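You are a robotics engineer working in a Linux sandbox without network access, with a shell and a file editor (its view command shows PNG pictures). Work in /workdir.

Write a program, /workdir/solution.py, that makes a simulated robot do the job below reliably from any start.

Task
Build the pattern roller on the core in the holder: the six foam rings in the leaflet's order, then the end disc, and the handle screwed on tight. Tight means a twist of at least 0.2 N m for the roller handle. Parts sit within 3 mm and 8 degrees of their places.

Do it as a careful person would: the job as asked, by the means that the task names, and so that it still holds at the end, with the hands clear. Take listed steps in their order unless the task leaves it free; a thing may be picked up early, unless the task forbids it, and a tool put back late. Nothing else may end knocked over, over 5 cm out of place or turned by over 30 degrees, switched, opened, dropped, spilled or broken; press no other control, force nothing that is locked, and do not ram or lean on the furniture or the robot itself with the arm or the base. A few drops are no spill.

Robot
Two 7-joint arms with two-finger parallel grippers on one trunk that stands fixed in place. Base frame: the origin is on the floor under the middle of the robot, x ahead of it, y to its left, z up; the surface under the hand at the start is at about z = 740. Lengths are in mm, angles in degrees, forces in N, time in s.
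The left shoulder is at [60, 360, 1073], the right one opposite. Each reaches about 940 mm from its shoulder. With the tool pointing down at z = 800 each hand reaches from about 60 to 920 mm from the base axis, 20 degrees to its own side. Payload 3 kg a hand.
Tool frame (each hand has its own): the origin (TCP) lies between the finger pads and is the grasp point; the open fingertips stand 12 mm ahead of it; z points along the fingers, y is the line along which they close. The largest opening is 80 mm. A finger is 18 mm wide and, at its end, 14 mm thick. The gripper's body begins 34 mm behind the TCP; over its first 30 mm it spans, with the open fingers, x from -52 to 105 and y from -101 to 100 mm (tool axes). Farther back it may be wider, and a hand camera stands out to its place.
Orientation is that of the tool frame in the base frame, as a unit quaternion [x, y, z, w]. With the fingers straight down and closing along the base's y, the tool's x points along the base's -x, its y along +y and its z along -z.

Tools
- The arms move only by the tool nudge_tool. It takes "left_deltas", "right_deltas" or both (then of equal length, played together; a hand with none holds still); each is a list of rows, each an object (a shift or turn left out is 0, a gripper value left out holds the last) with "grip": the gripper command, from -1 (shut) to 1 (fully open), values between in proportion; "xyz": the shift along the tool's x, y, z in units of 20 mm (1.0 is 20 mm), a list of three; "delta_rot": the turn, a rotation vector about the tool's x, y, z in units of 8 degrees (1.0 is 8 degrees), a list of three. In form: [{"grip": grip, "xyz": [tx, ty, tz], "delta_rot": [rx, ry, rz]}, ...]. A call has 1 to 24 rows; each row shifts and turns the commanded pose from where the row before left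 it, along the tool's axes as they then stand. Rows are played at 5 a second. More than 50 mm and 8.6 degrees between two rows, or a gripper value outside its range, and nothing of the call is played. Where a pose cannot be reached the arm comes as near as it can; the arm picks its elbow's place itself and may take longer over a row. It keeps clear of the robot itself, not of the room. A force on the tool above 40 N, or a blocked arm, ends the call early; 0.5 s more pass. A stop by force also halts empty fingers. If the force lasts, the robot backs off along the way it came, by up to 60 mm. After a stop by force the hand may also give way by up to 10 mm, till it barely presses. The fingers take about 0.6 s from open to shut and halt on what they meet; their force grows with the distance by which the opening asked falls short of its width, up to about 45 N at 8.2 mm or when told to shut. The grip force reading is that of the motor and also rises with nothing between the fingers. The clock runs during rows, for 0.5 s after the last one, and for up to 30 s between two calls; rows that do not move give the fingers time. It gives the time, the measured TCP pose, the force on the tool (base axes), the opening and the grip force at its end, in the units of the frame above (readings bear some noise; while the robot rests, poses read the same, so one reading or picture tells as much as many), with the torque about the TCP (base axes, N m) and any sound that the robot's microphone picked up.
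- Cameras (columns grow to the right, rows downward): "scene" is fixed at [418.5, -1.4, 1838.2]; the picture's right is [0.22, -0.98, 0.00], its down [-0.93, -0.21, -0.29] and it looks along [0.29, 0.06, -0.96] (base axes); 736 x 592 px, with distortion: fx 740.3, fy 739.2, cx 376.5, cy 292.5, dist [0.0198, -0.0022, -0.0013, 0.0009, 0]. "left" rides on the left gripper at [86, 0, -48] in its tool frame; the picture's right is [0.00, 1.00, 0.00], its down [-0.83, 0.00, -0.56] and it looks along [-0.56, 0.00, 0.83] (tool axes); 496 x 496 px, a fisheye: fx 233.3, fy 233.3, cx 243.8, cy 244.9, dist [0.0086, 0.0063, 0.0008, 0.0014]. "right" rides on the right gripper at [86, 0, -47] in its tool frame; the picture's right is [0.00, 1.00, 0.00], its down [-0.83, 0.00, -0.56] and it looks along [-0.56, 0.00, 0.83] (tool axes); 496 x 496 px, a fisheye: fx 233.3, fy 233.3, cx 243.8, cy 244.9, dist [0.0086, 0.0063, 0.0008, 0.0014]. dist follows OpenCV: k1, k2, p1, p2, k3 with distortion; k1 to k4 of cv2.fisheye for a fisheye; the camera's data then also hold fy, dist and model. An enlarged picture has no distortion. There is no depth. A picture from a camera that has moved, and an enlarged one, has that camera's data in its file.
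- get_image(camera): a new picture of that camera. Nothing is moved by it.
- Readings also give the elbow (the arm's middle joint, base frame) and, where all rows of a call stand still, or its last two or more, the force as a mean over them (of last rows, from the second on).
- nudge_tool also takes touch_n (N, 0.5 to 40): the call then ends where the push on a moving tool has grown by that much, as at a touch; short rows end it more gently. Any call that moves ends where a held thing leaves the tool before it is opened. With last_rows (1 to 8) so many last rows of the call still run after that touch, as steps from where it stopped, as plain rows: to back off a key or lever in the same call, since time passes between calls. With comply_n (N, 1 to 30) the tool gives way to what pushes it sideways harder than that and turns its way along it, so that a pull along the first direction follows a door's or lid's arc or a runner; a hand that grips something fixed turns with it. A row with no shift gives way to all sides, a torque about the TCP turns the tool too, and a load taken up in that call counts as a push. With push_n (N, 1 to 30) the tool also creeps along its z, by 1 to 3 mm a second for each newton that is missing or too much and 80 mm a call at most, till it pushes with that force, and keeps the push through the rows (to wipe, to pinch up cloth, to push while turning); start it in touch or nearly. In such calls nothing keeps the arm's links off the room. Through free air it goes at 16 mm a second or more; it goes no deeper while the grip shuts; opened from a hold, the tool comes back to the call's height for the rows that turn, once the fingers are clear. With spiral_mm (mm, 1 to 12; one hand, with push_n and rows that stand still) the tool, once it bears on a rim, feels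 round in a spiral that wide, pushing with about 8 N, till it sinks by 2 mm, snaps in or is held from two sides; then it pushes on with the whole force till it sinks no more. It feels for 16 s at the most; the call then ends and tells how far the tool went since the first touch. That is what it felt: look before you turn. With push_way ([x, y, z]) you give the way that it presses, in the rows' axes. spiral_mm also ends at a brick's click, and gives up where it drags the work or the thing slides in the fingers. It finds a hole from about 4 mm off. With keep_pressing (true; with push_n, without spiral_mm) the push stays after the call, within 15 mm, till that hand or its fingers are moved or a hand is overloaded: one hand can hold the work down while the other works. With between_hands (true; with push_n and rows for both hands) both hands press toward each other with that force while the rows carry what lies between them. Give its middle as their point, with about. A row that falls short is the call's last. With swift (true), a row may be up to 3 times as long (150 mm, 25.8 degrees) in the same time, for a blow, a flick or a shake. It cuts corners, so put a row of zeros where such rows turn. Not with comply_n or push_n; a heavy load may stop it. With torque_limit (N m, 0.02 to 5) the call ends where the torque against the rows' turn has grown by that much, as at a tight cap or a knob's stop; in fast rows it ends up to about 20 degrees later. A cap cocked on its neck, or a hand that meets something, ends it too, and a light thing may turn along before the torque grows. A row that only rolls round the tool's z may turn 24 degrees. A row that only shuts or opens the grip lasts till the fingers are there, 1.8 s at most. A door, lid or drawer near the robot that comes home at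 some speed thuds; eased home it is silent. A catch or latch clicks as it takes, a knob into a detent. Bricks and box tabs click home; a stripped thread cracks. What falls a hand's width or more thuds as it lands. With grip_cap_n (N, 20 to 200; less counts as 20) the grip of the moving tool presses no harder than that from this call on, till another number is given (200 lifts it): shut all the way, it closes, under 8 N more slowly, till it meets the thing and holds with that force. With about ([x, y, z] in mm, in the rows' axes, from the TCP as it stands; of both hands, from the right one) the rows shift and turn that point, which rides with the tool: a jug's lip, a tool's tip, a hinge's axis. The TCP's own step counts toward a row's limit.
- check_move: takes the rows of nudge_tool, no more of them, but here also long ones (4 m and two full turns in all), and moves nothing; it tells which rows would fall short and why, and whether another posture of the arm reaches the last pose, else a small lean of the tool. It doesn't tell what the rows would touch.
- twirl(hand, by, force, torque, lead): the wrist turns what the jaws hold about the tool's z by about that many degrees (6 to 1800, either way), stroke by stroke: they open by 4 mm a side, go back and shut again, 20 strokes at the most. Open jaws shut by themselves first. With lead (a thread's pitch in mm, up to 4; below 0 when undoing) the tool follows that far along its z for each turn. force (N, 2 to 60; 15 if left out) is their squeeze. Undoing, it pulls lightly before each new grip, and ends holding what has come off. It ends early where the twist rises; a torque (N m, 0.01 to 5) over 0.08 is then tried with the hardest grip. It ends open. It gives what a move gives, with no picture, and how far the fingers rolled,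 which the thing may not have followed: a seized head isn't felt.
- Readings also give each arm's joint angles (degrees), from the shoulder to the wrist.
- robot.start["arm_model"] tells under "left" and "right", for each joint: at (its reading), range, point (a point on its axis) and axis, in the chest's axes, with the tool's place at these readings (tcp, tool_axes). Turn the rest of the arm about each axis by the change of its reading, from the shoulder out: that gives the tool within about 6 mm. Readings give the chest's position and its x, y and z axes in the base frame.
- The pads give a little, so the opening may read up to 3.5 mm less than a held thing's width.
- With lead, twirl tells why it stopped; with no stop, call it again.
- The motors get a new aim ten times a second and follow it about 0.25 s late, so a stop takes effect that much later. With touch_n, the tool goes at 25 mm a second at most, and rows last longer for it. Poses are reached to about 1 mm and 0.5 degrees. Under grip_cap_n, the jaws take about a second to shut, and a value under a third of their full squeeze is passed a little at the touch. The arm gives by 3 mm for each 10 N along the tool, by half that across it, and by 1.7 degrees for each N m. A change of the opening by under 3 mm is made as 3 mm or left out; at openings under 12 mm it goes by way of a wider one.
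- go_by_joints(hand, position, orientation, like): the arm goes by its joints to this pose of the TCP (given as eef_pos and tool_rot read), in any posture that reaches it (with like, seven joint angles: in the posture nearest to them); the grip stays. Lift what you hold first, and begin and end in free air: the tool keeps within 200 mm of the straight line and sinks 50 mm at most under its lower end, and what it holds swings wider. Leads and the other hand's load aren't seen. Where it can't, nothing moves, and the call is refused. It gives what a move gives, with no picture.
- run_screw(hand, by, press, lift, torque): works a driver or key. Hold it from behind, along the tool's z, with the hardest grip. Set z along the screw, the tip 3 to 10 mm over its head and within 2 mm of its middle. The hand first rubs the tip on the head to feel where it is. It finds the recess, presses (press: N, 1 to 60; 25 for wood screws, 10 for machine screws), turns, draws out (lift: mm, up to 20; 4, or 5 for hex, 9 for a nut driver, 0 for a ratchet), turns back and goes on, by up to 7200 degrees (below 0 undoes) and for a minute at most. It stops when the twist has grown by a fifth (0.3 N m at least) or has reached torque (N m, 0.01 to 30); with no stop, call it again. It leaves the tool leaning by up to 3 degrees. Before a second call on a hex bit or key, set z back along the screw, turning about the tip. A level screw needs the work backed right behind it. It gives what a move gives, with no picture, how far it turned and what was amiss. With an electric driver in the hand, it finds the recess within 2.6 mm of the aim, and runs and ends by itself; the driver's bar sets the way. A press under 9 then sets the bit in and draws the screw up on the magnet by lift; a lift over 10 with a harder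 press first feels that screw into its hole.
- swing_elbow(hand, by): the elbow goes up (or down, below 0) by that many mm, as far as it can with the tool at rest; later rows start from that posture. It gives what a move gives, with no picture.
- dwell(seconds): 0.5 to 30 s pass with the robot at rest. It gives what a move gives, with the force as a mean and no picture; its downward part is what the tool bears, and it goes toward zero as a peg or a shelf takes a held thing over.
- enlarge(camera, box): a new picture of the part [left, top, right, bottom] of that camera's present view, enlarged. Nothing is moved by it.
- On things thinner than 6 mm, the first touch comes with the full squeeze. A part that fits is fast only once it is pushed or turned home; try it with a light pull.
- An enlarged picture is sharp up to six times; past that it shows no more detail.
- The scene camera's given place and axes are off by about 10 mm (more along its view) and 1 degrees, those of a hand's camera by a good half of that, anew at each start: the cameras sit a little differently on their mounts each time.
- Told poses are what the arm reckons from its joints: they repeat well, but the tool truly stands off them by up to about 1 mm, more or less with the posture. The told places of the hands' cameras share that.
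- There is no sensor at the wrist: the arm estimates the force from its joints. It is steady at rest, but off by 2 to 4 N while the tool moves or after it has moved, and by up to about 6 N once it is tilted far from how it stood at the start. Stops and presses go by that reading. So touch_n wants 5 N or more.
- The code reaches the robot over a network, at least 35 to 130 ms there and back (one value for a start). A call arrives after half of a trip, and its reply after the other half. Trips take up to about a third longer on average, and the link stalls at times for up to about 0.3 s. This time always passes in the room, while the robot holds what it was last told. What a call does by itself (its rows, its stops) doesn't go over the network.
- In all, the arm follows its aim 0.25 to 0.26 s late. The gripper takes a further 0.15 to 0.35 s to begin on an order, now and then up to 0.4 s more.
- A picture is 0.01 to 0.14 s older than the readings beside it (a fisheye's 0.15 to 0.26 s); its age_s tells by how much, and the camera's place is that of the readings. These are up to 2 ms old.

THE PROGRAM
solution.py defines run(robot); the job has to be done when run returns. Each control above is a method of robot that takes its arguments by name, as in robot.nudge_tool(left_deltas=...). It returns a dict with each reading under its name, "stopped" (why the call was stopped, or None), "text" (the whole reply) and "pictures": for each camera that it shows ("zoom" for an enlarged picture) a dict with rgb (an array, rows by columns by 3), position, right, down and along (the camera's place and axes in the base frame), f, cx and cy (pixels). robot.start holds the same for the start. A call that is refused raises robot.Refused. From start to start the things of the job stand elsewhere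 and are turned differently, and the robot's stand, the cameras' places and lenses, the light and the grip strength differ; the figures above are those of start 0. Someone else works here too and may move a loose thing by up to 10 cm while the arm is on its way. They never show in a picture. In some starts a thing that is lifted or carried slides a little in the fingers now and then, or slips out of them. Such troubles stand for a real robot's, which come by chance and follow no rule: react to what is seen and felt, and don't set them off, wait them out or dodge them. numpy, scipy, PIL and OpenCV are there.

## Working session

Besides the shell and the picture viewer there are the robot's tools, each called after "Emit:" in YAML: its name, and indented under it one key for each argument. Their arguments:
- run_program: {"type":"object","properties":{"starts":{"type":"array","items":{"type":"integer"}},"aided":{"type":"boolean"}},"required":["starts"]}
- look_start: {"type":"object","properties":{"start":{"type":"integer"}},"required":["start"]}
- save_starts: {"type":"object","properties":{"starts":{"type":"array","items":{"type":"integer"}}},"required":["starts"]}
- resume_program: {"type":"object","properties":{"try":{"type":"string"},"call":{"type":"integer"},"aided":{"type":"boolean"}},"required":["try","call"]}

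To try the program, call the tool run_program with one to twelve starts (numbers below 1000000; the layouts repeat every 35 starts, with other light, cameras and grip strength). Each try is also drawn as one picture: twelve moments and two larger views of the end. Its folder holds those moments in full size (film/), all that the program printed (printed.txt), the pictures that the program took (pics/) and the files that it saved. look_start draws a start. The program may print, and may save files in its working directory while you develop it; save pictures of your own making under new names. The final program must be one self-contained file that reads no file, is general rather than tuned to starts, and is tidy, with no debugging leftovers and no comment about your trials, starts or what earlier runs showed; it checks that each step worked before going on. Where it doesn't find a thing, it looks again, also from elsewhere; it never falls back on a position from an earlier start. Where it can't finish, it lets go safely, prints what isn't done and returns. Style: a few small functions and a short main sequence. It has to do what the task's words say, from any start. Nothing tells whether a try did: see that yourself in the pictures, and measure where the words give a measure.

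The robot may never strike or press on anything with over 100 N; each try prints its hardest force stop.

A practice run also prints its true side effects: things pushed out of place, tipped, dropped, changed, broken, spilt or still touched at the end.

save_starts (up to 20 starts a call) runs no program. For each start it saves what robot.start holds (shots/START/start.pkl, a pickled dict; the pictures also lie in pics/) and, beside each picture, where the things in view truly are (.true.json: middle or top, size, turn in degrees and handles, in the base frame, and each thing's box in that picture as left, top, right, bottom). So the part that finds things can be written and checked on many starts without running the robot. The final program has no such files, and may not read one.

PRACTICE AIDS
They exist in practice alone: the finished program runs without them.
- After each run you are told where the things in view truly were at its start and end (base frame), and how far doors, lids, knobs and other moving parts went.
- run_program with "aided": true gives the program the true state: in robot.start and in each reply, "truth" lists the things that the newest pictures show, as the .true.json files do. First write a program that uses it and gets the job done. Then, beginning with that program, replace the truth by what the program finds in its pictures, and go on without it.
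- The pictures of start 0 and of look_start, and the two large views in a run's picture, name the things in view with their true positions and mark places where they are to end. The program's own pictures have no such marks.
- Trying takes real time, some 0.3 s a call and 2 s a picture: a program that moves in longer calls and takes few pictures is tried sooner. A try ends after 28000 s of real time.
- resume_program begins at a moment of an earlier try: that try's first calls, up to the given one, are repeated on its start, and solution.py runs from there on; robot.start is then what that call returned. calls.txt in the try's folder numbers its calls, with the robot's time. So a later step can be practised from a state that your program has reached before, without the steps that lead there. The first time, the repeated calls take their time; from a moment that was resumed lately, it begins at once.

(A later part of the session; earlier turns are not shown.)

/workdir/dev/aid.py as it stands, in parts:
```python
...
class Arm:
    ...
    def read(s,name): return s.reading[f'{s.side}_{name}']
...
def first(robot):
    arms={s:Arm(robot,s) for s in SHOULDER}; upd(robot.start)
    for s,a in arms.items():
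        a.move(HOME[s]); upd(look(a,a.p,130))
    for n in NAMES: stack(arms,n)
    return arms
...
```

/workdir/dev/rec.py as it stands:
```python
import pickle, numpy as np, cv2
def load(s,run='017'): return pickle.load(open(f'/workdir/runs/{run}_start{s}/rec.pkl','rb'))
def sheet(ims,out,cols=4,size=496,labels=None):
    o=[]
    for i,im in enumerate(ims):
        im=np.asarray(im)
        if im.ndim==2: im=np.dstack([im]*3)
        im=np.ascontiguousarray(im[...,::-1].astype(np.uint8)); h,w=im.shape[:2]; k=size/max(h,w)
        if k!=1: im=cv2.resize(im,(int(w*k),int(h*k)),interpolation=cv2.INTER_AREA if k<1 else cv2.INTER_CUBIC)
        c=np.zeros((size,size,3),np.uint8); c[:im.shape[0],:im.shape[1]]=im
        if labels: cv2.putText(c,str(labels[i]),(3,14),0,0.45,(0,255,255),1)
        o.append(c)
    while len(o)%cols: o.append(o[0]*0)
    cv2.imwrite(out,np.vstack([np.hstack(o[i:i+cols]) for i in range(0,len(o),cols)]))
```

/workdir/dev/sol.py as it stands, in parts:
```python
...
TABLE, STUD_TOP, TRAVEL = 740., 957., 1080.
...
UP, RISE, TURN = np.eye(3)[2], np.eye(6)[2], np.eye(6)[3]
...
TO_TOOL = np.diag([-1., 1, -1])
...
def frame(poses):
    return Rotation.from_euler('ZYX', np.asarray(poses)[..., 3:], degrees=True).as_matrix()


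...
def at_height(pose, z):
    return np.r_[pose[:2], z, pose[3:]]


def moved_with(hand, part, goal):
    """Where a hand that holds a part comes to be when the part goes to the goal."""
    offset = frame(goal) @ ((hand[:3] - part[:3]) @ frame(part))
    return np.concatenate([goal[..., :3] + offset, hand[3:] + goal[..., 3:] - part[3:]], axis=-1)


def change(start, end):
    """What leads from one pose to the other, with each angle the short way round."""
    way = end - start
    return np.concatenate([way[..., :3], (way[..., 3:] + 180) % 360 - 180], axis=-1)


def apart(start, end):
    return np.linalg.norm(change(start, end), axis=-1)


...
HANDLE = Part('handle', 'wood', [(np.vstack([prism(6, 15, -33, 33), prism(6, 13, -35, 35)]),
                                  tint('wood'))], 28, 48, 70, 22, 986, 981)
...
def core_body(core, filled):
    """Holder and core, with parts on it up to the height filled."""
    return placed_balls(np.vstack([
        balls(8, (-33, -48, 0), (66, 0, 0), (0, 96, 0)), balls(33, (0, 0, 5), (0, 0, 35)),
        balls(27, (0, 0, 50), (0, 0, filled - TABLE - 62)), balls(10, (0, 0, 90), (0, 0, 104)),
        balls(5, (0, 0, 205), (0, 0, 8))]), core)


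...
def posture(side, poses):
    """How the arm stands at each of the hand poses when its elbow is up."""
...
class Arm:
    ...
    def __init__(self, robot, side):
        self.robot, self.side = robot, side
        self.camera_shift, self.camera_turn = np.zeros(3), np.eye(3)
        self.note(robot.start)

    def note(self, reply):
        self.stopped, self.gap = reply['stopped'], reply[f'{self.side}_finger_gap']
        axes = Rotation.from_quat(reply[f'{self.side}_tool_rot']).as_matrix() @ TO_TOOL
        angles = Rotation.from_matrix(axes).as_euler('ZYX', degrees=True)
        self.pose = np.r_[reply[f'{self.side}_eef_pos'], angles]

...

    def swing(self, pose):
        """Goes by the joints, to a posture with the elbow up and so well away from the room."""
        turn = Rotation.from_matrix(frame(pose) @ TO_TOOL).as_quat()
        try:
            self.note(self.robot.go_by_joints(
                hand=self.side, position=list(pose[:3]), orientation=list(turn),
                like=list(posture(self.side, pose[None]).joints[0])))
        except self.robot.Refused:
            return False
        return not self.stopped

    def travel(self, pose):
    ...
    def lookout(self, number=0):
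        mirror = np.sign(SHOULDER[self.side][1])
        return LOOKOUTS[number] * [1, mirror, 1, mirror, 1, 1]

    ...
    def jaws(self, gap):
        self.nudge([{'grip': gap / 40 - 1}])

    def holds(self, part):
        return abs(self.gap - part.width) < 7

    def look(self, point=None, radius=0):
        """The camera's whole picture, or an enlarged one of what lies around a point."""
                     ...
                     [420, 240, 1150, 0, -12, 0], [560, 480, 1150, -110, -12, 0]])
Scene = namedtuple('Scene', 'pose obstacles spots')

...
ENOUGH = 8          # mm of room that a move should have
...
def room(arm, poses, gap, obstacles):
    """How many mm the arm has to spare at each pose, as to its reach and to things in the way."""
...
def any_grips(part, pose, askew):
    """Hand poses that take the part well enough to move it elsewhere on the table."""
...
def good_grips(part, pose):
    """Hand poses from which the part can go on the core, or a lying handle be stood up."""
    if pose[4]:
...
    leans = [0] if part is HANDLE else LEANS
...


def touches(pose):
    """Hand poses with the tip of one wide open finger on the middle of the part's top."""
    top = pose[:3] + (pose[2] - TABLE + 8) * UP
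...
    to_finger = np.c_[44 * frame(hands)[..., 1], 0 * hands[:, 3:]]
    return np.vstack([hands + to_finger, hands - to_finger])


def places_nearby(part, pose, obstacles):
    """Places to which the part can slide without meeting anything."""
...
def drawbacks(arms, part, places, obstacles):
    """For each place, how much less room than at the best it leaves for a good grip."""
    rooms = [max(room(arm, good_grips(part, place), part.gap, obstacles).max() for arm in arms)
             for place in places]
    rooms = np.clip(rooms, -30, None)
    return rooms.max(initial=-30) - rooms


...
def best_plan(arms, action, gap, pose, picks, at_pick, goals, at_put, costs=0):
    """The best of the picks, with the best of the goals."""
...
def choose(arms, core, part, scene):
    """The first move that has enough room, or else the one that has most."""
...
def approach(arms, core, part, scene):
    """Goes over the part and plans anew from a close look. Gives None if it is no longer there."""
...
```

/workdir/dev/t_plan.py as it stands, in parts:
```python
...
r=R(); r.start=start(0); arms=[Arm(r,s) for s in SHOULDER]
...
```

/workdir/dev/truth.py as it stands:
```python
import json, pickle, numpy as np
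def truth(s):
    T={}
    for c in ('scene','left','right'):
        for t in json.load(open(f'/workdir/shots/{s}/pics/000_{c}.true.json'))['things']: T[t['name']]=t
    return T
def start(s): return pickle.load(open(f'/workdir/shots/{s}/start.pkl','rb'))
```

```bash
cd /workdir; sed -n 420,1000p dev/sol.py
```

```text
        arm.go_to_lookout(lookout)


def nearest_arm(arms, pose):
    return min(arms, key=lambda arm: np.linalg.norm(pose[:3] - SHOULDER[arm.side]))


def best_fit(fits):
    return max(fits, key=lambda found: found[1], default=(None, 0))


def find_core(arms):
    for lookout in range(len(LOOKOUTS)):
        stand_back(arms, lookout)
        guess = core_guess([arm.look() for arm in arms])
        arm = nearest_arm(arms, guess)
        picture = arm.look(guess, 90)
        core, support = best_fit(fit(picture, PLATE, guess + yaw * TURN, (8, 8, 0, 25, 0, 0))
                                 for yaw in (-60, 0, 60))
        stand_back(arms)
        if support > .55 and (core := measure_core(arm, core)) is not None:
            return core
    raise Stuck('the core was not found')


def measure_core(arm, core):
    """Looks at the core from four sides, so that what the camera has wrong cancels out."""
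    shifts, heading = [], bearing(core[:3] - SHOULDER[arm.side])
    for twist in np.array([90, 0, -90, -180]) * np.sign(SHOULDER[arm.side][1]):
        if arm.travel(np.r_[core[:2], 1020, heading + twist, 0, 0]):
            picture, across = arm.look(core[:3] + 150 * UP, 70), frame(arm.pose)[:, 1]
            plate, _ = fit(picture, PLATE, core, (7, 7, 0, 3, 0, 0))
            shaft, support = fit(picture, SHAFT, plate, (4, 4, 0, 0, 0, 0))
            if support > .2:
                shifts.append(np.r_[2 * across * (across @ (shaft - core)[:3]), (plate - core)[3:]])
    arm.go_to_lookout()
    return at_height(core + np.mean(shifts, axis=0), TABLE) if len(shifts) == 4 else None


def right_way_round(picture, pose):
    """Turns a lying handle's pose round if the end that faces the camera shows it to be wrong."""
    toward = unit(picture['position'] - pose[:3]) @ frame(pose)[:, 2]
    if not pose[4] or abs(toward) < .3:
        return pose
    circles = np.array([prism(12, radius, 35 * np.sign(toward)) for radius in (1.5, 8)])
    middle, around = np.median(sample(picture, logged(picture), placed(circles, pose)).mean(-1), 1)
    shows_hole = around - middle > .15
    return pose + 180 * TURN if shows_hole == (toward > 0) else pose


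def identify(arm, part, point):
    """The pose of the part that fits best to a blob of its colour, and how well."""
    picture = arm.look(point, 70)
    ray = unit(picture['position'] - point)
    lying = [(13, yaw, -90) for yaw in (-45, 45)] if part is HANDLE else []
    guesses = [np.r_[point + ray * (TABLE + height - point[2]) / ray[2], yaw, pitch, 0]
               for height, yaw, pitch in [(part.height / 2, 0, 0), *lying]]
    pose, support = best_fit(fit(picture, part.shape, guess, (5, 5, 0, 30, 0, 0))
                             for guess in guesses)
    return right_way_round(picture, pose), support


def free_spots(bare):
    """Places with bare table all around, those between the arms first."""
    clear = CELL * ndimage.distance_transform_edt(ndimage.uniform_filter(1. * bare, 6) > .5)
    spots = GRID[::14, ::14][clear[::14, ::14] > 85]
    return sorted(spots, key=lambda spot: np.hypot(spot[0] - 480, spot[1]))[:8]


def seated(arm, core, part):
    """Whether the near side of the part's place on the core shows the part's colour."""
    picture = arm.look(at_height(core, part.seat), 60)
    place = np.r_[core[:2], part.seat, bearing(picture['position'] - core[:3]), 0, 0]
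    patch = box([part.width / 2 - 1], range(-6, 7), part.grip + np.arange(-2, 3))
    return colour_maps(picture, placed(patch, place)[None])[part.colour].mean() > .6


def survey(arms, core, part):
    """Finds the part, what else stands about, and free places. Gives None once it is seated."""
    things, bare = [], False
    for lookout in range(len(LOOKOUTS)):
        stand_back(arms, lookout)
        fits = []
        for arm in arms:
            picture = arm.look()
            bare = bare | colour_maps(picture, GRID)['teal']
            for colour, point in blobs(picture, core):
                things.append([*point[:2], TABLE + 3, 34 if colour == 'wood' else 28])
                if colour == part.colour:
                    fits.append(identify(arm, part, point))
        pose, support = best_fit(fits)
        if support > .65:
            stand_back(arms)
            others = [thing for thing in things if np.linalg.norm(thing[:2] - pose[:2]) > 35]
            leaflet = placed_balls(LEAFLET, leaflet_pose(bare))
            return Scene(pose, np.vstack([leaflet, *others]), free_spots(bare))
        if any(seated(arm, core, part) for arm in arms):
            return None
    raise Stuck(f'the {part.name} was not found')


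# ---------------------------------------------------------------- planning

Plan = namedtuple('Plan', 'room action gap arm pick put')
LEANS = (0, -10, 10, -20, 20, -28, 30, 40, 48)
ENOUGH = 8          # mm of room that a move should have


def clearance(boxes, origins, axes, obstacles):
    """For each placing of the rounded boxes, their distance from the obstacles and the table."""
    middles, halves, radii = boxes[:, :3], boxes[:, 3:6], boxes[:, 6]
    local = np.float32((obstacles[:, :3] - origins[:, None]) @ axes)
    beside = np.min([(np.linalg.norm(np.maximum(abs(local - middle) - half, 0), axis=-1)
                      - obstacles[:, 3]).min(1, initial=np.inf) - radius
                     for middle, half, radius in zip(middles, halves, radii)], axis=0)
    lowest = origins[:, 2] + (axes[:, 2] @ middles.T - abs(axes[:, 2]) @ halves.T - radii).min(1)
    return np.where(lowest > TABLE + 1, beside, -np.inf)


def room(arm, poses, gap, obstacles):
    """How many mm the arm has to spare at each pose, as to its reach and to things in the way."""
    mirror = np.array([1, np.sign(SHOULDER[arm.side][1]), 1])
    reach, _, wrist, wrist_axes, forearm_axes = posture(arm.side, poses)
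    from_other_hand = np.linalg.norm(poses[:, :2] - arm.lookout()[:2] * [1, -1], axis=1) - 260
    rooms = np.minimum(ENOUGH + reach, from_other_hand).clip(max=22)
    able = (reach > 0) & (from_other_hand > 0)
    if able.any():
        near = obstacles[cdist(obstacles[:, :2], poses[able, :2]).min(1) < 330]
        fingers = np.array([(0, side * (gap / 2 + 7), 11, 9, 7, 21, 0) for side in (-1, 1)])
        for boxes, origins, axes in ((np.vstack([HAND, fingers]), poses[:, :3], frame(poses)),
                                     (WRIST, wrist, wrist_axes), (FOREARM, wrist, forearm_axes)):
            spare = clearance(boxes, origins[able], axes[able] * mirror, near)
            rooms[able] = np.minimum(rooms[able], spare)
    return np.where(able, rooms, -np.inf)


def hands_at(point, yaws, leans, rolls=(0,)):
    """Hand poses whose pads are at the point, or as much higher as keeps them off the table."""
    hands = np.array([(*point, *angles) for angles in box(yaws, leans, rolls)])
    axes = frame(hands)
    hands[:, 2] = np.maximum(hands[:, 2], TABLE + 2 + 9 * (abs(axes[:, 2, 0]) + axes[:, 2, 2]))
    hands[:, :3] += 3 * axes[..., 2]
    return hands


def any_grips(part, pose, askew):
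    """Hand poses that take the part well enough to move it elsewhere on the table."""
    if not pose[4]:
        return hands_at(pose[:3] + part.grip * UP, np.arange(0, 360, 10) + askew, LEANS)
    yaws = pose[3] + np.array([askew, -askew, 180 + askew, 180 - askew])
    return np.vstack([hands_at(pose[:3] + along * frame(pose)[:, 2], yaws, LEANS)
                      for along in (-part.grip, 0, part.grip)])


def good_grips(part, pose):
    """Hand poses from which the part can go on the core, or a lying handle be stood up."""
    if pose[4]:
        return hands_at(pose[:3] + part.grip * frame(pose)[:, 2], [pose[3]], (-20, -28))
    leans = [0] if part is HANDLE else LEANS
    return hands_at(pose[:3] + part.grip * UP, range(0, 360, 10), leans)


def touches(pose):
    """Hand poses with the tip of one wide open finger on the middle of the part's top."""
    top = pose[:3] + (pose[2] - TABLE + 8) * UP
    hands = hands_at(top, range(0, 360, 4), range(-36, 53, 4), (-10, -5, 0, 5, 10))
    to_finger = np.c_[44 * frame(hands)[..., 1], 0 * hands[:, 3:]]
    return np.vstack([hands + to_finger, hands - to_finger])


def places_nearby(part, pose, obstacles):
    """Places to which the part can slide without meeting anything."""
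    def leeway(place):
        return min(cdist([place[:3]], obstacles[:, :3])[0] - obstacles[:, 3]) - part.width / 2

    shifts = np.vstack([prism(12, distance, 0) for distance in (20, 50, 80)])
    return [place for place in pose + np.c_[shifts, 0 * shifts]
            if min(map(leeway, steps_between(pose, place, 15))) > min(leeway(pose), ENOUGH)]


def drawbacks(arms, part, places, obstacles):
    """For each place, how much less room than at the best it leaves for a good grip."""
    rooms = [max(room(arm, good_grips(part, place), part.gap, obstacles).max() for arm in arms)
             for place in places]
    rooms = np.clip(rooms, -30, None)
    return rooms.max(initial=-30) - rooms


def worth(arm, picks, rooms):
    """Having room counts most, then an upright hand, and one that is already turned that way."""
    as_it_stands = np.linalg.norm(change(arm.pose, picks)[..., 3:], axis=-1) < 6
    return (np.where(rooms < ENOUGH, 8 * (rooms - ENOUGH) - 25, rooms) + 6 * as_it_stands
            - .15 * abs(picks[..., 4]) - .02 * abs(change(0, picks)[..., 3]))


def best_plan(arms, action, gap, pose, picks, at_pick, goals, at_put, costs=0):
    """The best of the picks, with the best of the goals."""
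    options = []
    for arm in arms if len(goals) else ():
        rooms = np.concatenate([room(arm, picks[first:first + 2000], gap, at_pick)
                                for first in range(0, len(picks), 2000)])
        values = worth(arm, picks, rooms) - RANDOM.random(len(picks))
        options += zip(values, itertools.repeat(arm), picks)
    best, best_value = Plan(-np.inf, *[None] * 5), -np.inf
    for value, arm, pick in sorted(options, key=lambda option: -option[0])[:300]:
        if value <= best_value + 3:
            break
        puts = moved_with(pick, pose, np.array(goals))
        way_up = [at_height(pick, height) for height in np.linspace(pick[2], 940, 5)]
        rooms = np.minimum(room(arm, np.array(way_up), gap, at_pick).min(), room(arm, puts, gap, at_put))
        values = worth(arm, pick, rooms) - .01 * abs(change(0, puts)[:, 3]) - costs
        if values[index := values.argmax()] > best_value:
            best, best_value = Plan(rooms[index], action, gap, arm, pick, puts[index]), values[index]
    return best


def moves(arms, core, part, scene):
    """Plans for the part's next move, the most useful first."""
    def on_table(height, pitch):
        return [np.r_[spot[:2], height, yaw, pitch, 0]
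                for spot in scene.spots for yaw in range(0, 360, 30)]

    pose, picks = scene.pose, good_grips(part, scene.pose)
    around = np.vstack([scene.obstacles, core_body(core, part.seat - part.height / 2)])
    if pose[4]:
        goals = on_table(TABLE + part.height / 2, 0)
        yield best_plan(arms, move_over, part.gap, pose, picks, around, goals, around)
    else:
        goals = [at_height(core, part.release) + twist * TURN for twist in range(0, 360, 90)]
        yield best_plan(arms, put_on_core, part.gap, pose, picks, around, goals, scene.obstacles)
    goals = on_table(pose[2], pose[4])
    costs = drawbacks(arms, part, goals, around) if pose[4] else 0
    for askew in (0, 25):
        picks = any_grips(part, pose, askew)
        yield best_plan(arms, move_over, part.gap, pose, picks, around, goals, around, costs)
    if part is not HANDLE:
        goals = places_nearby(part, pose, around)
        costs = drawbacks(arms, part, goals, around)
        yield best_plan(arms, drag, 80, pose, touches(pose), around, goals, around, costs)


def choose(arms, core, part, scene):
    """The first move that has enough room, or else the one that has most."""
    best = Plan(-15, *[None] * 5)
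    for plan in moves(arms, core, part, scene):
        if plan.room >= ENOUGH:
            return plan
        best = max(best, plan, key=lambda plan: plan.room)
    if best.action is None:
        raise Stuck(f'the {part.name} cannot be reached')
    return best


# ---------------------------------------------------------------- handling

def approach(arms, core, part, scene):
    """Goes over the part and plans anew from a close look. Gives None if it is no longer there."""
    plan = choose(arms, core, part, scene)
    for _ in range(3):
        arm = plan.arm
        if not arm.travel(plan.pick + HOVER):
            break
        picture = arm.look(scene.pose, 70)
        pose, support = fit(picture, part.shape, scene.pose, (6, 6, 0, 15, 0, 0))
        if support < .6 or np.linalg.norm((pose - scene.pose)[:3]) > 25:
            break
        scene = scene._replace(pose=right_way_round(picture, pose))
        plan = choose(arms, core, part, scene)
        if plan.arm is not arm:
            arm.go_to_lookout()
        elif apart(arm.pose, plan.pick + HOVER) < 25:
            arm.jaws(plan.gap)
            return plan
    return None


def take(part, plan):
    """Lowers the hand around the part, and tells whether it then holds it."""
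    if not plan.arm.feel(plan.pick + HOVER, plan.pick):
        return False
    plan.arm.jaws(0)
    return plan.arm.holds(part)


def set_down(arm, part, *poses):
    """Lowers the part on to the table, at the first of the hand poses that the arm gets to."""
    pose = next((pose for pose in poses if arm.holds(part) and arm.travel(pose + HOVER)), poses[-1])
    if arm.holds(part):
        arm.feel(at_height(arm.pose, pose[2] - 2))


def search_pattern(part):
    """Small shifts and twists, the smallest first."""
    steps = box(range(-3, 4), range(-3, 4), [0] if part is HANDLE else range(-2, 3))
    order = np.argsort(np.linalg.norm(steps * [1, 1, .9], axis=1))
    return [np.r_[2.1 * x, 2.1 * y, 0, 5 * twist, 0, 0] for x, y, twist in steps[order[:45]]]


def thread_on(arm, part, put):
    """Touches the part on the stud to learn its height in the fingers, then feels for the way on."""
    drop = STUD_TOP + part.height / 2 - part.release
    beside = put + np.r_[part.width / 3 * frame(put)[:, 1], 0, 0, 0]
    if arm.probe(beside + (drop + 14) * RISE, 30) is None:
        return False
    home = arm.pose[2] - drop
    for offset in search_pattern(part):
        start = at_height(put + offset, arm.pose[2] + 5)
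        arm.probe(start, start[2] - home + 6)
        if not arm.holds(part):
            break
        if arm.pose[2] < home + 1.7:
            return True
    return False


def put_on_core(part, plan):
    """Puts the part on the core, or back on the table if it will not go on."""
    arm = plan.arm
    if take(part, plan) and not (arm.travel(plan.put + HOVER) and thread_on(arm, part, plan.put)):
        set_down(arm, part, plan.pick)


def move_over(part, plan):
    """Carries the part to another place on the table."""
    if take(part, plan):
        set_down(plan.arm, part, plan.put, plan.pick)


def drag(part, plan):
    """Presses a fingertip on the part and slides it over the table."""
    arm = plan.arm
    arm.feel(plan.pick + HOVER, plan.pick - 10 * RISE)
    if abs(arm.pose[2] - plan.pick[2]) < 7:
        pressing = arm.pose - 3 * RISE
        arm.feel(pressing, at_height(plan.put, pressing[2]), force=25)


def install(arms, core, part):
    """Looks, and makes the part's next move, until it is seen in its place on the core."""
    for _ in range(TRIES):
        scene = survey(arms, core, part)
        if scene is None:
            return
        if plan := approach(arms, core, part, scene):
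            plan.action(part, plan)
            plan.arm.jaws(plan.gap)
    raise Stuck(f'the {part.name} would not go on')


def screw_tight(arms, core):
    """Turns the handle down its thread, until a fresh grip finds that it turns no further."""
    stand_back(arms)
    arm, turned = nearest_arm(arms, core), 0
    arm.jaws(HANDLE.gap)
    if any(arm.travel(np.r_[core[:2], HANDLE.seat + 28, 0, 0, 0]) for _ in range(3)):
        for _ in range(8):
            reply = arm.robot.twirl(hand=arm.side, by=1800, force=20, torque=TIGHT, lead=1.25)
            arm.note(reply)
            turned += reply['fingers rolled']
            hard = any(words in (arm.stopped or '') for words in ('rose to the torque', 'too hard'))
            if hard and reply['fingers rolled'] < 200 and turned > 1080:
                return
    raise Stuck('the handle does not get tight')


def run(robot):
    arms = [Arm(robot, side) for side in SHOULDER]
    to_fit = [*RINGS, DISC, HANDLE]
    try:
        for arm in arms:
            arm.calibrate()
        core = find_core(arms)
        for arm in arms:
            arm.aim_camera(core)
        while to_fit:
            install(arms, core, to_fit[0])
            del to_fit[0]
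        screw_tight(arms, core)
        stand_back(arms)
    except Stuck as trouble:
        steps = [f'putting on the {part.name}' for part in to_fit] + ['screwing the handle tight']
        print(f'Stopped because {trouble}. Not done: {", ".join(steps)}.')
        for arm in arms:
            arm.move(arm.high_over(arm.pose))
```

```bash
cd /workdir; cat dev/build.sh dev/h_log.py dev/brief.sh dev/t_plan.py; cat tmp/t3.py; ls
```

```text
#!/bin/bash
# build.sh [harness ...]: solution.py = dev/sol.py + harnesses
cd /workdir; cat dev/sol.py "$@" > solution.py; python3 -c "import ast;ast.parse(open('solution.py').read())"

# ---- logging harness
import builtins, pickle, time, traceback
np.set_printoptions(suppress=True,precision=1,linewidth=200)
TRUE={}; CLOCK=[0]; SAVED=[]; VERB=1
NAMES={'red':'dotted','orange':'barred','yellow':'starred','green':'chequered','blue':'speckled','purple':'diamond','end':'disc','handle':'handle','core':'core'}
def tru(name):
    for k,t in TRUE.items():
        if NAMES[name.split()[0]] in k: return t
def err(name,pose):
    t=tru(name)
    if t is None: return '?'
    m=90 if name!='handle' else 360 if pose[4] else 60
    return np.r_[pose[:3]-t['centre'],(pose[3]+180*bool(pose[4])-t['yaw']+m/2)%m-m/2]
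LOG=open('log.txt','w')
def log(*a): builtins.print('%4.0f'%CLOCK[0],*a,file=LOG,flush=True)
REPLIES=[]
def swivel(side,reply):
    S=SHOULDER[side]; E=np.array(reply[side+'_elbow']); R=Rotation.from_quat(reply[side+'_tool_rot']).as_matrix()
    W=np.array(reply[side+'_eef_pos'])-207*R[:,2]; line=unit(W-S); up=unit(UP-line*line[2]); lat=np.cross(up,line)*np.sign(S[1])
    return np.degrees(np.arctan2((E-S)@lat,(E-S)@up))
class Spy:
    def __init__(s,r):
        s.r=r; s.start=r.start; s.Refused=r.Refused; s.see(r.start)
    def see(s,reply):
        for t in reply.get('truth') or []: TRUE[t['name']]=t
        CLOCK[0]=reply.get('clock',CLOCK[0])
    def __getattr__(s,n):
        def f(**k):
            try: reply=getattr(s.r,n)(**k)
            except s.Refused as e: log('   REFUSED',n,k,e); raise
            s.see(reply)
            if 'sound' in reply['text']: log('   SOUND',[l for l in reply['text'].split('\n') if 'sound' in l])
            for side in SHOULDER:
                if side+'_elbow' in reply and (k.get('hand')==side or side+'_deltas' in k):
                    sw=swivel(side,reply); REPLIES.append((CLOCK[0],n,side,{a:b for a,b in k.items() if 'deltas' not in a},len(k.get(side+'_deltas',[])),sw,{a:b for a,b in reply.items() if a.startswith(side) or a in('text','stopped')}))
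                    if 'leant' in reply['text']: log('   LEANT',[l for l in reply['text'].split('\n') if 'leant' in l])
            if reply.get('stopped') and not (k.get('touch_n')==10 and 'as was asked' in reply['stopped']) or n=='twirl':
                side=k.get('hand') or ('left' if 'left_deltas' in k else 'right')
                log('   ',n,side,{a:b for a,b in k.items() if 'deltas' not in a and a not in('hand','push_way')},'->',(reply['stopped'] or '').replace('the force on the tool changed by as much as was asked','TOUCH').split('; the commanded')[0].split('hand): ')[-1][:100],np.array(reply[side+'_eef_pos']),'F',np.array(reply[side+'_contact_force']),reply.get('fingers rolled',''))
            return reply
        return f
def wrap(name,after):
    f=globals()[name]
    def g(*a,**k):
        r=f(*a,**k); after(r,*a,**k); return r
    globals()[name]=g
LAST=[]
def _fit(r,picture,shape,pose,spread): LAST.append((r,picture,shape,pose,spread,__import__('sys')._getframe(2).f_code.co_name,dict(TRUE),CLOCK[0]))
wrap('fit',_fit)
wrap('find_core',lambda r,arms:log('core',r,'err',err('core',r)[[0,1,3]] if tru('core') else '?','supports',[round(float(l[0][1]),2) for l in LAST],'cam',[a.camera_shift for a in arms]))
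wrap('identify',lambda r,arm,part,point:r[1]>.5 and log('  identify',part.name,arm.side[0],r[0][[0,1,3,4]],'sup %.2f'%r[1],'err',err(part.name,r[0])))
def _seated(r,arm,core,part):
    t=tru(part.name)
    if r or t and abs(t['centre'][2]-part.seat)<3: log('  seated',part.name,arm.side[0],r,'true z',t and t['centre'][2])
wrap('seated',_seated)
def fmt(p): return None if p is None else '%s %s room %.0f pick %s put %s'%(p.arm.side[0],p.action.__name__,p.room,change(0,p.pick).round().astype(int).tolist(),change(0,p.put).round().astype(int).tolist())
wrap('choose',lambda r,arms,core,part,scene:log('  plan',fmt(r)))
def _app(r,arms,core,part,scene):
    (pose,sup),pic=LAST[-1][:2]
    log('  approach',part.name,'ok' if r else 'FAILED','sup %.2f'%sup,'err',err(part.name,pose))
wrap('approach',_app)
def _rw(r,picture,pose):
    if pose[4]:
        toward=unit(picture['position']-pose[:3])@frame(pose)[:,2]
        circles=np.array([prism(12,radius,35*np.sign(toward)) for radius in (1.5,8)])
        m,a=np.median(sample(picture,logged(picture),placed(circles,pose)).mean(-1),1)
        log('  identify end: toward %.2f contrast %.2f dist %.0f'%(toward,a-m,np.linalg.norm(picture['position']-pose[:3])),'before',err('handle',pose)[3].round() if tru('handle') else '?','after',err('handle',r)[3].round() if tru('handle') else '?')
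wrap('right_way_round',_rw)
PROBES=[]
_probe=Arm.probe
def probe(self,start,depth):
    r=_probe(self,start,depth); PROBES.append(self.pose[2]); return r
Arm.probe=probe
_thread=thread_on
def thread_on(arm,part,put):
    PROBES.clear(); arm.robot.get_image(camera='left' if arm.side=='right' else 'right'); t,c=tru(part.name),tru('core')
    off=t and c and np.r_[np.array(t['centre'])-change(put,arm.pose)[:3]-[*c['centre'][:2],part.release],(t['yaw']-change(put,arm.pose)[3]-c['yaw']+45)%90-45,t['tilt']]
    r=_thread(arm,part,put); home=PROBES[0]-(STUD_TOP+part.height/2-part.release)
    log('  thread_on',r,part.name,arm.side[0],'lean %.0f'%put[4],'true off',off,'gauge %.1f'%(home-put[2]),'probes',np.array(PROBES[1:])-home,'gap',arm.gap)
    return r
wrap('take',lambda r,part,plan:r or log('  take FAILED',change(plan.pick,plan.arm.pose),'gap',plan.arm.gap))
wrap('set_down',lambda r,arm,part,*poses:log('  set_down',change(poses[0],arm.pose),'gap',arm.gap))
_drag=drag
def drag(part,plan):
    t0=tru(part.name); _drag(part,plan); plan.arm.robot.get_image(camera=plan.arm.side); log('  dragged',change(plan.put,plan.arm.pose),'wanted',(plan.put-plan.pick)[:2],'moved',np.subtract(tru(part.name)['centre'],t0['centre']) if t0 else '?')
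wrap('screw_tight',lambda r,arms,core:log('TIGHT'))
wrap('install',lambda r,arms,core,part:log('DONE',part.name,'true',tru(part.name) and tru(part.name)['centre']))
_run=run
def run(robot):
    t=time.time()
    try: _run(Spy(robot))
    except Exception: log(traceback.format_exc()); builtins.print(traceback.format_exc()[-300:])
    pickle.dump(REPLIES,open('replies.pkl','wb')); log('swivel range',*[(s,np.round([f([r[5] for r in REPLIES if r[2]==s]) for f in (min,max)])) for s in SHOULDER])
    pickle.dump([l for l in LAST if l[5] not in('identify',)],open('fits.pkl','wb'))
    log('real %.0f s'%(time.time()-t))
#!/bin/bash
# brief.sh run...: the unusual lines of a log
for r in "$@"; do echo "== $r"; grep -v "seated .* True\|identify\|approach .* ok\|plan . put_on_core room \(1[0-9]\|2[0-9]\)\|plan . move_over room \(1[0-9]\|2[0-9]\)\|DONE\|real\|swivel\|TIGHT" /workdir/runs/$r/log.txt | sed 's/supports.*//; s/{.by.*1.25} //; s/the twist at the wrist //; s/  */ /g' | cut -c1-200; done
import sys,time,os; sys.path.insert(0,'dev')
from rec import *
from truth import *
from sol import *
from t_survey import calibrate, NAME
class R: pass
def layouts():
    if os.path.exists('tmp/layouts.pkl'): return pickle.load(open('tmp/layouts.pkl','rb'))
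    out=[]
    for s in range(35):
        st=start(s); T=truth(s); get=lambda n:([t for k,t in T.items() if n in k]+[None])[0]
        pics=[calibrate(st['pictures'][c],np.array(st[c+'_eef_pos']),Rotation.from_quat(st[c+'_tool_rot']).as_matrix())[0] for c in ('left','right')]
        bare=np.any([colour_maps(p,GRID)['teal'] for p in pics],0)
        core=np.r_[get('core')['centre'][:2],740,0,0,0] if get('core') else np.array([660.,0,740,0,0,0])
        P=[np.r_[get(n)['centre'],get(n)['yaw'],0,0] for n in [*NAME.values(),'disc']]
        h=get('handle'); P.append(np.r_[h['centre'],(h['yaw']+360)%360-180,-90,0])
        out.append((core,leaflet_pose(bare),bare,P))
    pickle.dump(out,open('tmp/layouts.pkl','wb')); return out
r=R(); r.start=start(0); arms=[Arm(r,s) for s in SHOULDER]
PARTS=[*RINGS,DISC,HANDLE]
def sim(core,L,bare,P,k,pose):
    part=PARTS[k]; o=[]
    for rnd in range(8):
        ob=np.vstack([placed_balls(LEAFLET,L)]+[[*p[:2],743,34 if j>5 else 28] for j,p in enumerate(P) if j>k])
        b=bare.copy()
        for p in P[:k]: b|=np.linalg.norm(GRID[...,:2]-p[:2],axis=-1)<45
        try: plan=choose(arms,core,part,Scene(pose,ob,free_spots(b)))
        except Stuck: return o+['STUCK'],-99
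        o.append((plan.arm.side[0],round(plan.room),int(plan.pick[3]),int(plan.pick[4]),'>',int(plan.put[3]),int(plan.put[4]),plan.action.__name__[:4]))
        if plan.action is put_on_core: return o,min(a[1] for a in o)
        new=moved_with(pose,plan.pick,plan.put)
        if plan.action is drag: o[-1]+=((new-pose)[:2].round(),)
        pose=new; pose[3]=(pose[3]+180)%360-180; pose[4:]=pose[4:].round()
    return o+['LOOP'],-99
if __name__=='__main__':
    t0=time.time()
    for s,(core,L,bare,P) in enumerate(layouts()):
        if sys.argv[1:] and str(s) not in sys.argv[1:]: continue
        for k in range(8):
            t=time.time(); o,m=sim(core,L,bare,P,k,P[k])
            if m<10 or len(o)>1+(k==7) or time.time()-t>8: print(s,PARTS[k].name,'core',core[:2],'at',P[k][[0,1,3]],*[' '.join(map(str,a)) if isinstance(a,tuple) else a for a in o],'%.0fs'%(time.time()-t),sep=' | ',flush=True)
    print(time.time()-t0)
    import resource; print(resource.getrusage(0).ru_maxrss/1e3,'MB')
import sys; sys.path.insert(0,'dev')
from t_plan import *
core,L,bare,P=layouts()[25]
ob=np.vstack([placed_balls(LEAFLET,L),core_body(core,918),[[*P[6][:2],743,34]]])
def coarse(pose):
    hands=hands_at(pose[:3]+17*UP,range(0,360,6),range(-36,53,6),(-10,0,10)); f=np.c_[44*frame(hands)[...,1],0*hands[:,3:]]
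    return np.vstack([hands+f,hands-f])
xs=range(755,900,20); print('   ',*['%14d'%x for x in xs])
for y in range(245,40,-20):
    row=[]
    for x in xs:
        p=np.array([x,y,749,0,0,0.]); h=coarse(p)
        if (cdist([p[:3]],ob[:,:3])[0]-ob[:,3]).min()<24: row.append(' '*14); continue
        t=[room(a,h,80,ob) for a in arms]; k=int(t[1].max()>t[0].max()); b=h[t[k].argmax()]
        g=max(room(a,good_grips(RINGS[5],p),70,ob).max() for a in arms)
        row.append('%3.0f/%3.0f%s%3d,%-3d'%(max(g,-99),max(t[k].max(),-99),'lr'[k],b[3],b[4]))
    print('%3d'%y,*row)
dev
pics
runs
shots
solution.py
start0
tmp
```

```bash
cd /workdir; cp dev/sol.py dev/sol_v4.py; python3 - <<'E'
s=open('dev/sol.py').read()
def rep(a,b):
    global s
    assert s.count(a)==1,a
    s=s.replace(a,b)
rep('''        self.robot, self.side = robot, side
''','''        self.robot, self.side, self.tried = robot, side, np.empty((0, 6))
''')
rep('''    def swing(self, pose):
        """Goes by the joints, to a posture with the elbow up and so well away from the room."""
        turn = Rotation.from_matrix(frame(pose) @ TO_TOOL).as_quat()
        try:
            self.note(self.robot.go_by_joints(
                hand=self.side, position=list(pose[:3]), orientation=list(turn),
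                like=list(posture(self.side, pose[None]).joints[0])))
        except self.robot.Refused:
            return False
        return not self.stopped
''','''    def swing(self, pose, may_detour=True):
        """Goes by the joints, to a posture with the elbow up and so well away from the room."""
        turn = Rotation.from_matrix(frame(pose) @ TO_TOOL).as_quat()
        try:
            self.note(self.robot.go_by_joints(
                hand=self.side, position=list(pose[:3]), orientation=list(turn),
                like=list(posture(self.side, pose[None]).joints[0])))
        except self.robot.Refused:
            return may_detour and self.swing(self.lookout(), False) and self.swing(pose, False)
        return not self.stopped
''')
rep('''    """Having room counts most, then an upright hand, and one that is already turned that way."""
    as_it_stands = np.linalg.norm(change(arm.pose, picks)[..., 3:], axis=-1) < 6
    return (np.where(rooms < ENOUGH, 8 * (rooms - ENOUGH) - 25, rooms) + 6 * as_it_stands
            - .15 * abs(picks[..., 4]) - .02 * abs(change(0, picks)[..., 3]))
''','''    """Room counts most, then a grip not yet tried, an upright hand, and little to turn."""
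    as_it_stands = np.linalg.norm(change(arm.pose, picks)[..., 3:], axis=-1) < 6
    tries = np.sum(apart(arm.tried, picks[..., None, :]) < 25, axis=-1)
    return (np.where(rooms < ENOUGH, 8 * (rooms - ENOUGH) - 25, rooms) + 6 * as_it_stands
            - 10 * tries - .15 * abs(picks[..., 4]) - .02 * abs(change(0, picks)[..., 3]))
''')
rep('''def best_plan(arms, action, gap, pose, picks, at_pick, goals, at_put, costs=0):
    """The best of the picks, with the best of the goals."""
    options = []
    for arm in arms if len(goals) else ():''','''def best_plan(arms, action, gap, pose, picks, at_pick, ways, at_put, costs=0):
    """The best of the picks, with the best of the ways that the part may go."""
    options = []
    for arm in arms if len(ways) else ():''')
rep('''        puts = moved_with(pick, pose, np.array(goals))
        way_up = [at_height(pick, height) for height in np.linspace(pick[2], 940, 5)]
        rooms = np.minimum(room(arm, np.array(way_up), gap, at_pick).min(), room(arm, puts, gap, at_put))
''','''        way_up = np.linspace(pick, at_height(pick, 940), 5)
        hands = moved_with(pick, pose, np.vstack(ways))
        rooms = room(arm, hands, gap, at_put).reshape(len(ways), -1).min(1)
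        rooms = np.minimum(rooms, room(arm, way_up, gap, at_pick).min())
        puts = hands.reshape(len(ways), -1, 6)[:, -1]
''')
a=s.index('def moves('); b=s.index('def choose(')
s=s[:a]+'''def ways_down(goals):
    """For each goal, poses from over it and a little farther out down to it."""
    return [goal + [[15, 15, 60, 0, 0, 0], [15, -15, 60, 0, 0, 0], [0] * 6] for goal in goals]


def moves(arms, core, part, scene):
    """Plans for the part's next move, the most useful first."""
    def on_table(height, pitch):
        return [np.r_[spot[:2], height, yaw, pitch, 0]
                for spot in scene.spots for yaw in range(0, 360, 30)]

    pose, picks = scene.pose, good_grips(part, scene.pose)
    around = np.vstack([scene.obstacles, core_body(core, part.seat - part.height / 2)])
    if pose[4]:
        ways = ways_down(on_table(TABLE + part.height / 2, 0))
        yield best_plan(arms, move_over, part.gap, pose, picks, around, ways, around)
    else:
        ways = ways_down(at_height(core, part.release) + yaw * TURN for yaw in range(0, 360, 90))
        yield best_plan(arms, put_on_core, part.gap, pose, picks, around, ways, scene.obstacles)
    goals = on_table(pose[2], pose[4])
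    costs = drawbacks(arms, part, goals, around) if pose[4] else 0
    for askew in (0, 25):
        picks, ways = any_grips(part, pose, askew), ways_down(goals)
        yield best_plan(arms, move_over, part.gap, pose, picks, around, ways, around, costs)
    if part is not HANDLE and (goals := places_nearby(part, pose, around)):
        to_go = np.linalg.norm(np.array(goals)[:, :2] - BETWEEN_ARMS, axis=1)
        costs = drawbacks(arms, part, goals, around) + .5 * (to_go - to_go.min())
        ways = [np.linspace(pose, goal, 5)[1:] for goal in goals]
        yield best_plan(arms, drag, 80, pose, touches(pose), around, ways, around, costs)


'''+s[b:]
rep("np.hypot(spot[0] - 480, spot[1])","np.linalg.norm(spot[:2] - BETWEEN_ARMS)")
rep("Scene = namedtuple(","BETWEEN_ARMS = np.array([480., 0])\nScene = namedtuple(")
rep('''    """Goes over the part and plans anew from a close look. Gives None if it is no longer there."""''',
'''    """Goes over the part and plans anew from a close look. Gives the plan and whether it holds."""''')
rep('''            arm.jaws(plan.gap)
            return plan
    return None
''','''            return plan, True
    return plan, False
''')
rep('''        if plan := approach(arms, core, part, scene):
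            plan.action(part, plan)
''','''        plan, ready = approach(arms, core, part, scene)
        plan.arm.tried = np.vstack([plan.arm.tried, plan.pick])
        if ready:
            plan.arm.jaws(plan.gap)
            plan.action(part, plan)
''')
open('dev/sol.py','w').write(s)
h=open('dev/h_log.py').read()
h=h.replace("'ok' if r else 'FAILED'","'ok' if r[1] else 'FAILED'")
open('dev/h_log.py','w').write(h)
E
sed -i 's/for rnd in range(8)/for rnd in range(12)/' dev/t_plan.py; python3 dev/t_plan.py
```

```text
0 | purple ring | core | [710.  50.] | at | [853.  46.  41.] | r 9 20 -36 > 20 -36 drag [-13. -48.] | r 10 20 -28 > -21 -28 put_ | 2s
0 | handle | core | [710.  50.] | at | [625.  51.  60.] | r 9 60 -20 > 0 70 move | l 22 0 0 > 0 0 put_ | 0s
3 | handle | core | [660. 150.] | at | [659. 259.  82.] | l 21 262 0 > 360 0 move | r 22 -180 -20 > 0 70 move | l 21 0 0 > 0 0 put_ | 0s
4 | end disc | core | [660.  50.] | at | [836.  25. 165.] | l 9 100 48 > 205 48 put_ | 0s
5 | orange ring | core | [660. 100.] | at | [747. 139. 173.] | l 10 55 30 > 2 30 move | l 18 0 0 > -30 0 put_ | 0s
5 | handle | core | [660. 100.] | at | [830. 178. 111.] | l 7 86 10 > 125 10 move | r 22 150 -20 > 0 70 move | l 22 0 0 > 0 0 put_ | 0s
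6 | red ring | core | [710. 150.] | at | [719.  63. 163.] | r 15 90 -10 > -13 -10 move | l 18 0 0 > 30 0 put_ | 0s
6 | end disc | core | [710. 150.] | at | [818.  90. -98.] | l 17 212 40 > 212 40 drag [-57. -57.] | l 22 60 -10 > 338 -10 put_ | 2s
6 | handle | core | [710. 150.] | at | [768. 244. -40.] | l 8 -40 -20 > 0 70 move | l 21 0 0 > 0 0 put_ | 0s
7 | handle | core | [660.   0.] | at | [578. 248. -56.] | l 20 -56 10 > 180 10 move | l 22 -180 -20 > 270 70 move | l 21 0 0 > 360 0 put_ | 0s
8 | yellow ring | core | [710.  50.] | at | [827.  78. 101.] | l 11 252 -20 > 252 -20 drag [-19.  -5.] | l 16 232 -20 > 232 -20 drag [-5. 19.] | l 18 232 -16 > 232 -16 drag [-19.   5.] | l 19 232 -16 > 232 -16 drag [19.  5.] | l 10 70 20 > 59 20 put_ | 16s
8 | handle | core | [710.  50.] | at | [791. 170. 133.] | l 20 313 0 > 390 0 move | l 22 -150 -20 > 0 70 move | l 21 0 0 > 0 0 put_ | 0s
9 | purple ring | core | [710.   0.] | at | [ 921. -234. -112.] | r 9 10 -28 > 392 -28 put_ | 0s
10 | handle | core | [660. 100.] | at | [591. 189.  -2.] | l 17 -2 0 > 120 0 move | l 22 120 -20 > 0 70 move | l 21 0 0 > 0 0 put_ | 0s
11 | orange ring | core | [710. -50.] | at | [814. -17. -63.] | l 9 196 12 > 196 12 drag [-35.  35.] | l 10 80 10 > 233 10 put_ | 5s
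12 | green ring | core | [710. 100.] | at | [796.  81. -92.] | r 12 352 -8 > 352 -8 drag [-21. -77.] | r 22 80 -20 > 352 -20 put_ | 3s
12 | handle | core | [710. 100.] | at | [ 680.  182. -180.] | r 8 -180 40 > 120 40 move | l 20 120 -20 > 0 70 move | l 18 0 0 > 0 0 put_ | 0s
15 | purple ring | core | [710.  50.] | at | [800.  96.  87.] | l 22 8 8 > 8 8 drag [-14.  14.] | l 16 240 -20 > 333 -20 put_ | 11s
15 | handle | core | [710.  50.] | at | [662. 203.  94.] | l 21 274 0 > 330 0 move | r 22 150 -20 > 0 70 move | l 22 0 0 > 0 0 put_ | 0s
16 | green ring | core | [ 660. -100.] | at | [727. -51. -92.] | l 22 4 0 > 4 0 drag [ 5. 19.] | l 11 0 0 > 362 0 put_ | 6s
16 | handle | core | [ 660. -100.] | at | [576.  83. -74.] | r 21 106 0 > 390 0 move | l 22 -150 -20 > 0 70 move | r 22 0 0 > 0 0 put_ | 0s
17 | handle | core | [690.  50.] | at | [ 719. -346. -123.] | r 21 57 0 > 300 0 move | r 22 120 -20 > 120 70 move | l 16 0 0 > -30 0 put_ | 0s
18 | handle | core | [ 690. -150.] | at | [ 699. -259. -117.] | r 22 63 0 > 360 0 move | r 22 -180 -20 > 0 70 move | r 20 0 0 > 0 0 put_ | 0s
19 | handle | core | [660.   0.] | at | [535. 247. -36.] | l 22 -36 10 > 240 10 move | r 16 -120 -20 > 330 70 move | l 18 0 0 > 30 0 put_ | 0s
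21 | blue ring | core | [660. 150.] | at | [ 739.  131. -117.] | l 9 30 30 > 327 30 put_ | 0s
22 | end disc | core | [660. 200.] | at | [ 893.  142. -107.] | l 9 240 52 > 240 52 drag [-57. -57.] | l 17 30 -20 > 317 -20 put_ | 1s
23 | handle | core | [660. -50.] | at | [ 817.  -69. -142.] | r 8 -117 48 > 145 48 move | l 20 120 -20 > 0 70 move | r 22 0 0 > 0 0 put_ | 0s
24 | handle | core | [660. 100.] | at | [670. 252. 142.] | l 22 322 0 > 360 0 move | r 22 -180 -20 > 0 70 move | l 22 0 0 > 0 0 put_ | 0s
25 | purple ring | core | [710. 150.] | at | [895. 145. -30.] | l -1 96 28 > 96 28 drag [-14.  14.] | l 0 84 20 > 84 20 drag [-19.   5.] | l 2 80 16 > 80 16 drag [-19.  -5.] | l 9 76 20 > 76 20 drag [-14.  14.] | l 9 72 16 > 72 16 drag [-19.  -5.] | l 9 72 20 > 72 20 drag [19. -5.] | l 9 72 20 > 72 20 drag [-19.   5.] | l 9 72 20 > 72 20 drag [19. -5.] | l 9 72 20 > 72 20 drag [-19.   5.] | l 9 72 20 > 72 20 drag [19. -5.] | l 9 72 20 > 72 20 drag [-19.   5.] | l 9 72 20 > 72 20 drag [19. -5.] | LOOP | 35s
26 | orange ring | core | [710.  50.] | at | [867. -19. -73.] | r 9 205 40 > 368 40 move | l 18 0 0 > 0 0 put_ | 0s
28 | handle | core | [660.   0.] | at | [641. 164. 105.] | l 22 285 0 > 330 0 move | l 22 150 -20 > 30 70 move | r 20 0 0 > -30 0 put_ | 0s
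29 | purple ring | core | [760.  50.] | at | [840.  13.   1.] | r 11 344 -16 > 344 -16 drag [-21. -77.] | r 22 60 -20 > 59 -20 put_ | 1s
29 | handle | core | [760.  50.] | at | [ 837.  211. -169.] | l 20 11 0 > 390 0 move | r 22 -150 -20 > 0 70 move | l 22 0 0 > 0 0 move | l 22 0 0 > 0 0 move | r 22 0 0 > 0 0 move | r 22 0 0 > 0 0 move | r 22 0 0 > 0 0 move | r 22 0 0 > 0 0 move | r 22 0 0 > 0 0 move | r 22 0 0 > 0 0 move | r 22 0 0 > 0 0 move | r 22 0 0 > 0 0 move | LOOP | 2s
30 | handle | core | [710. 100.] | at | [675. 247.  69.] | l 21 69 0 > 150 0 move | l 22 150 -20 > 0 70 move | l 18 0 0 > 0 0 put_ | 0s
32 | purple ring | core | [710. 100.] | at | [ 799.   29. -136.] | r 8 260 40 > 726 40 move | l 18 0 0 > 30 0 put_ | 0s
32 | handle | core | [710. 100.] | at | [552. 106. 154.] | l 8 154 -20 > 0 70 move | l 21 0 0 > 0 0 put_ | 0s
33 | handle | core | [710. 150.] | at | [634. 400. 134.] | l 22 314 10 > 360 10 move | r 22 -180 -20 > 0 70 move | l 21 0 0 > 0 0 put_ | 0s
34 | handle | core | [660.  50.] | at | [430. 243.   3.] | l 22 3 20 > 240 20 move | r 19 -120 -20 > 0 70 move | l 21 0 0 > 0 0 put_ | 0s
103.04407382011414
189.62 MB
```

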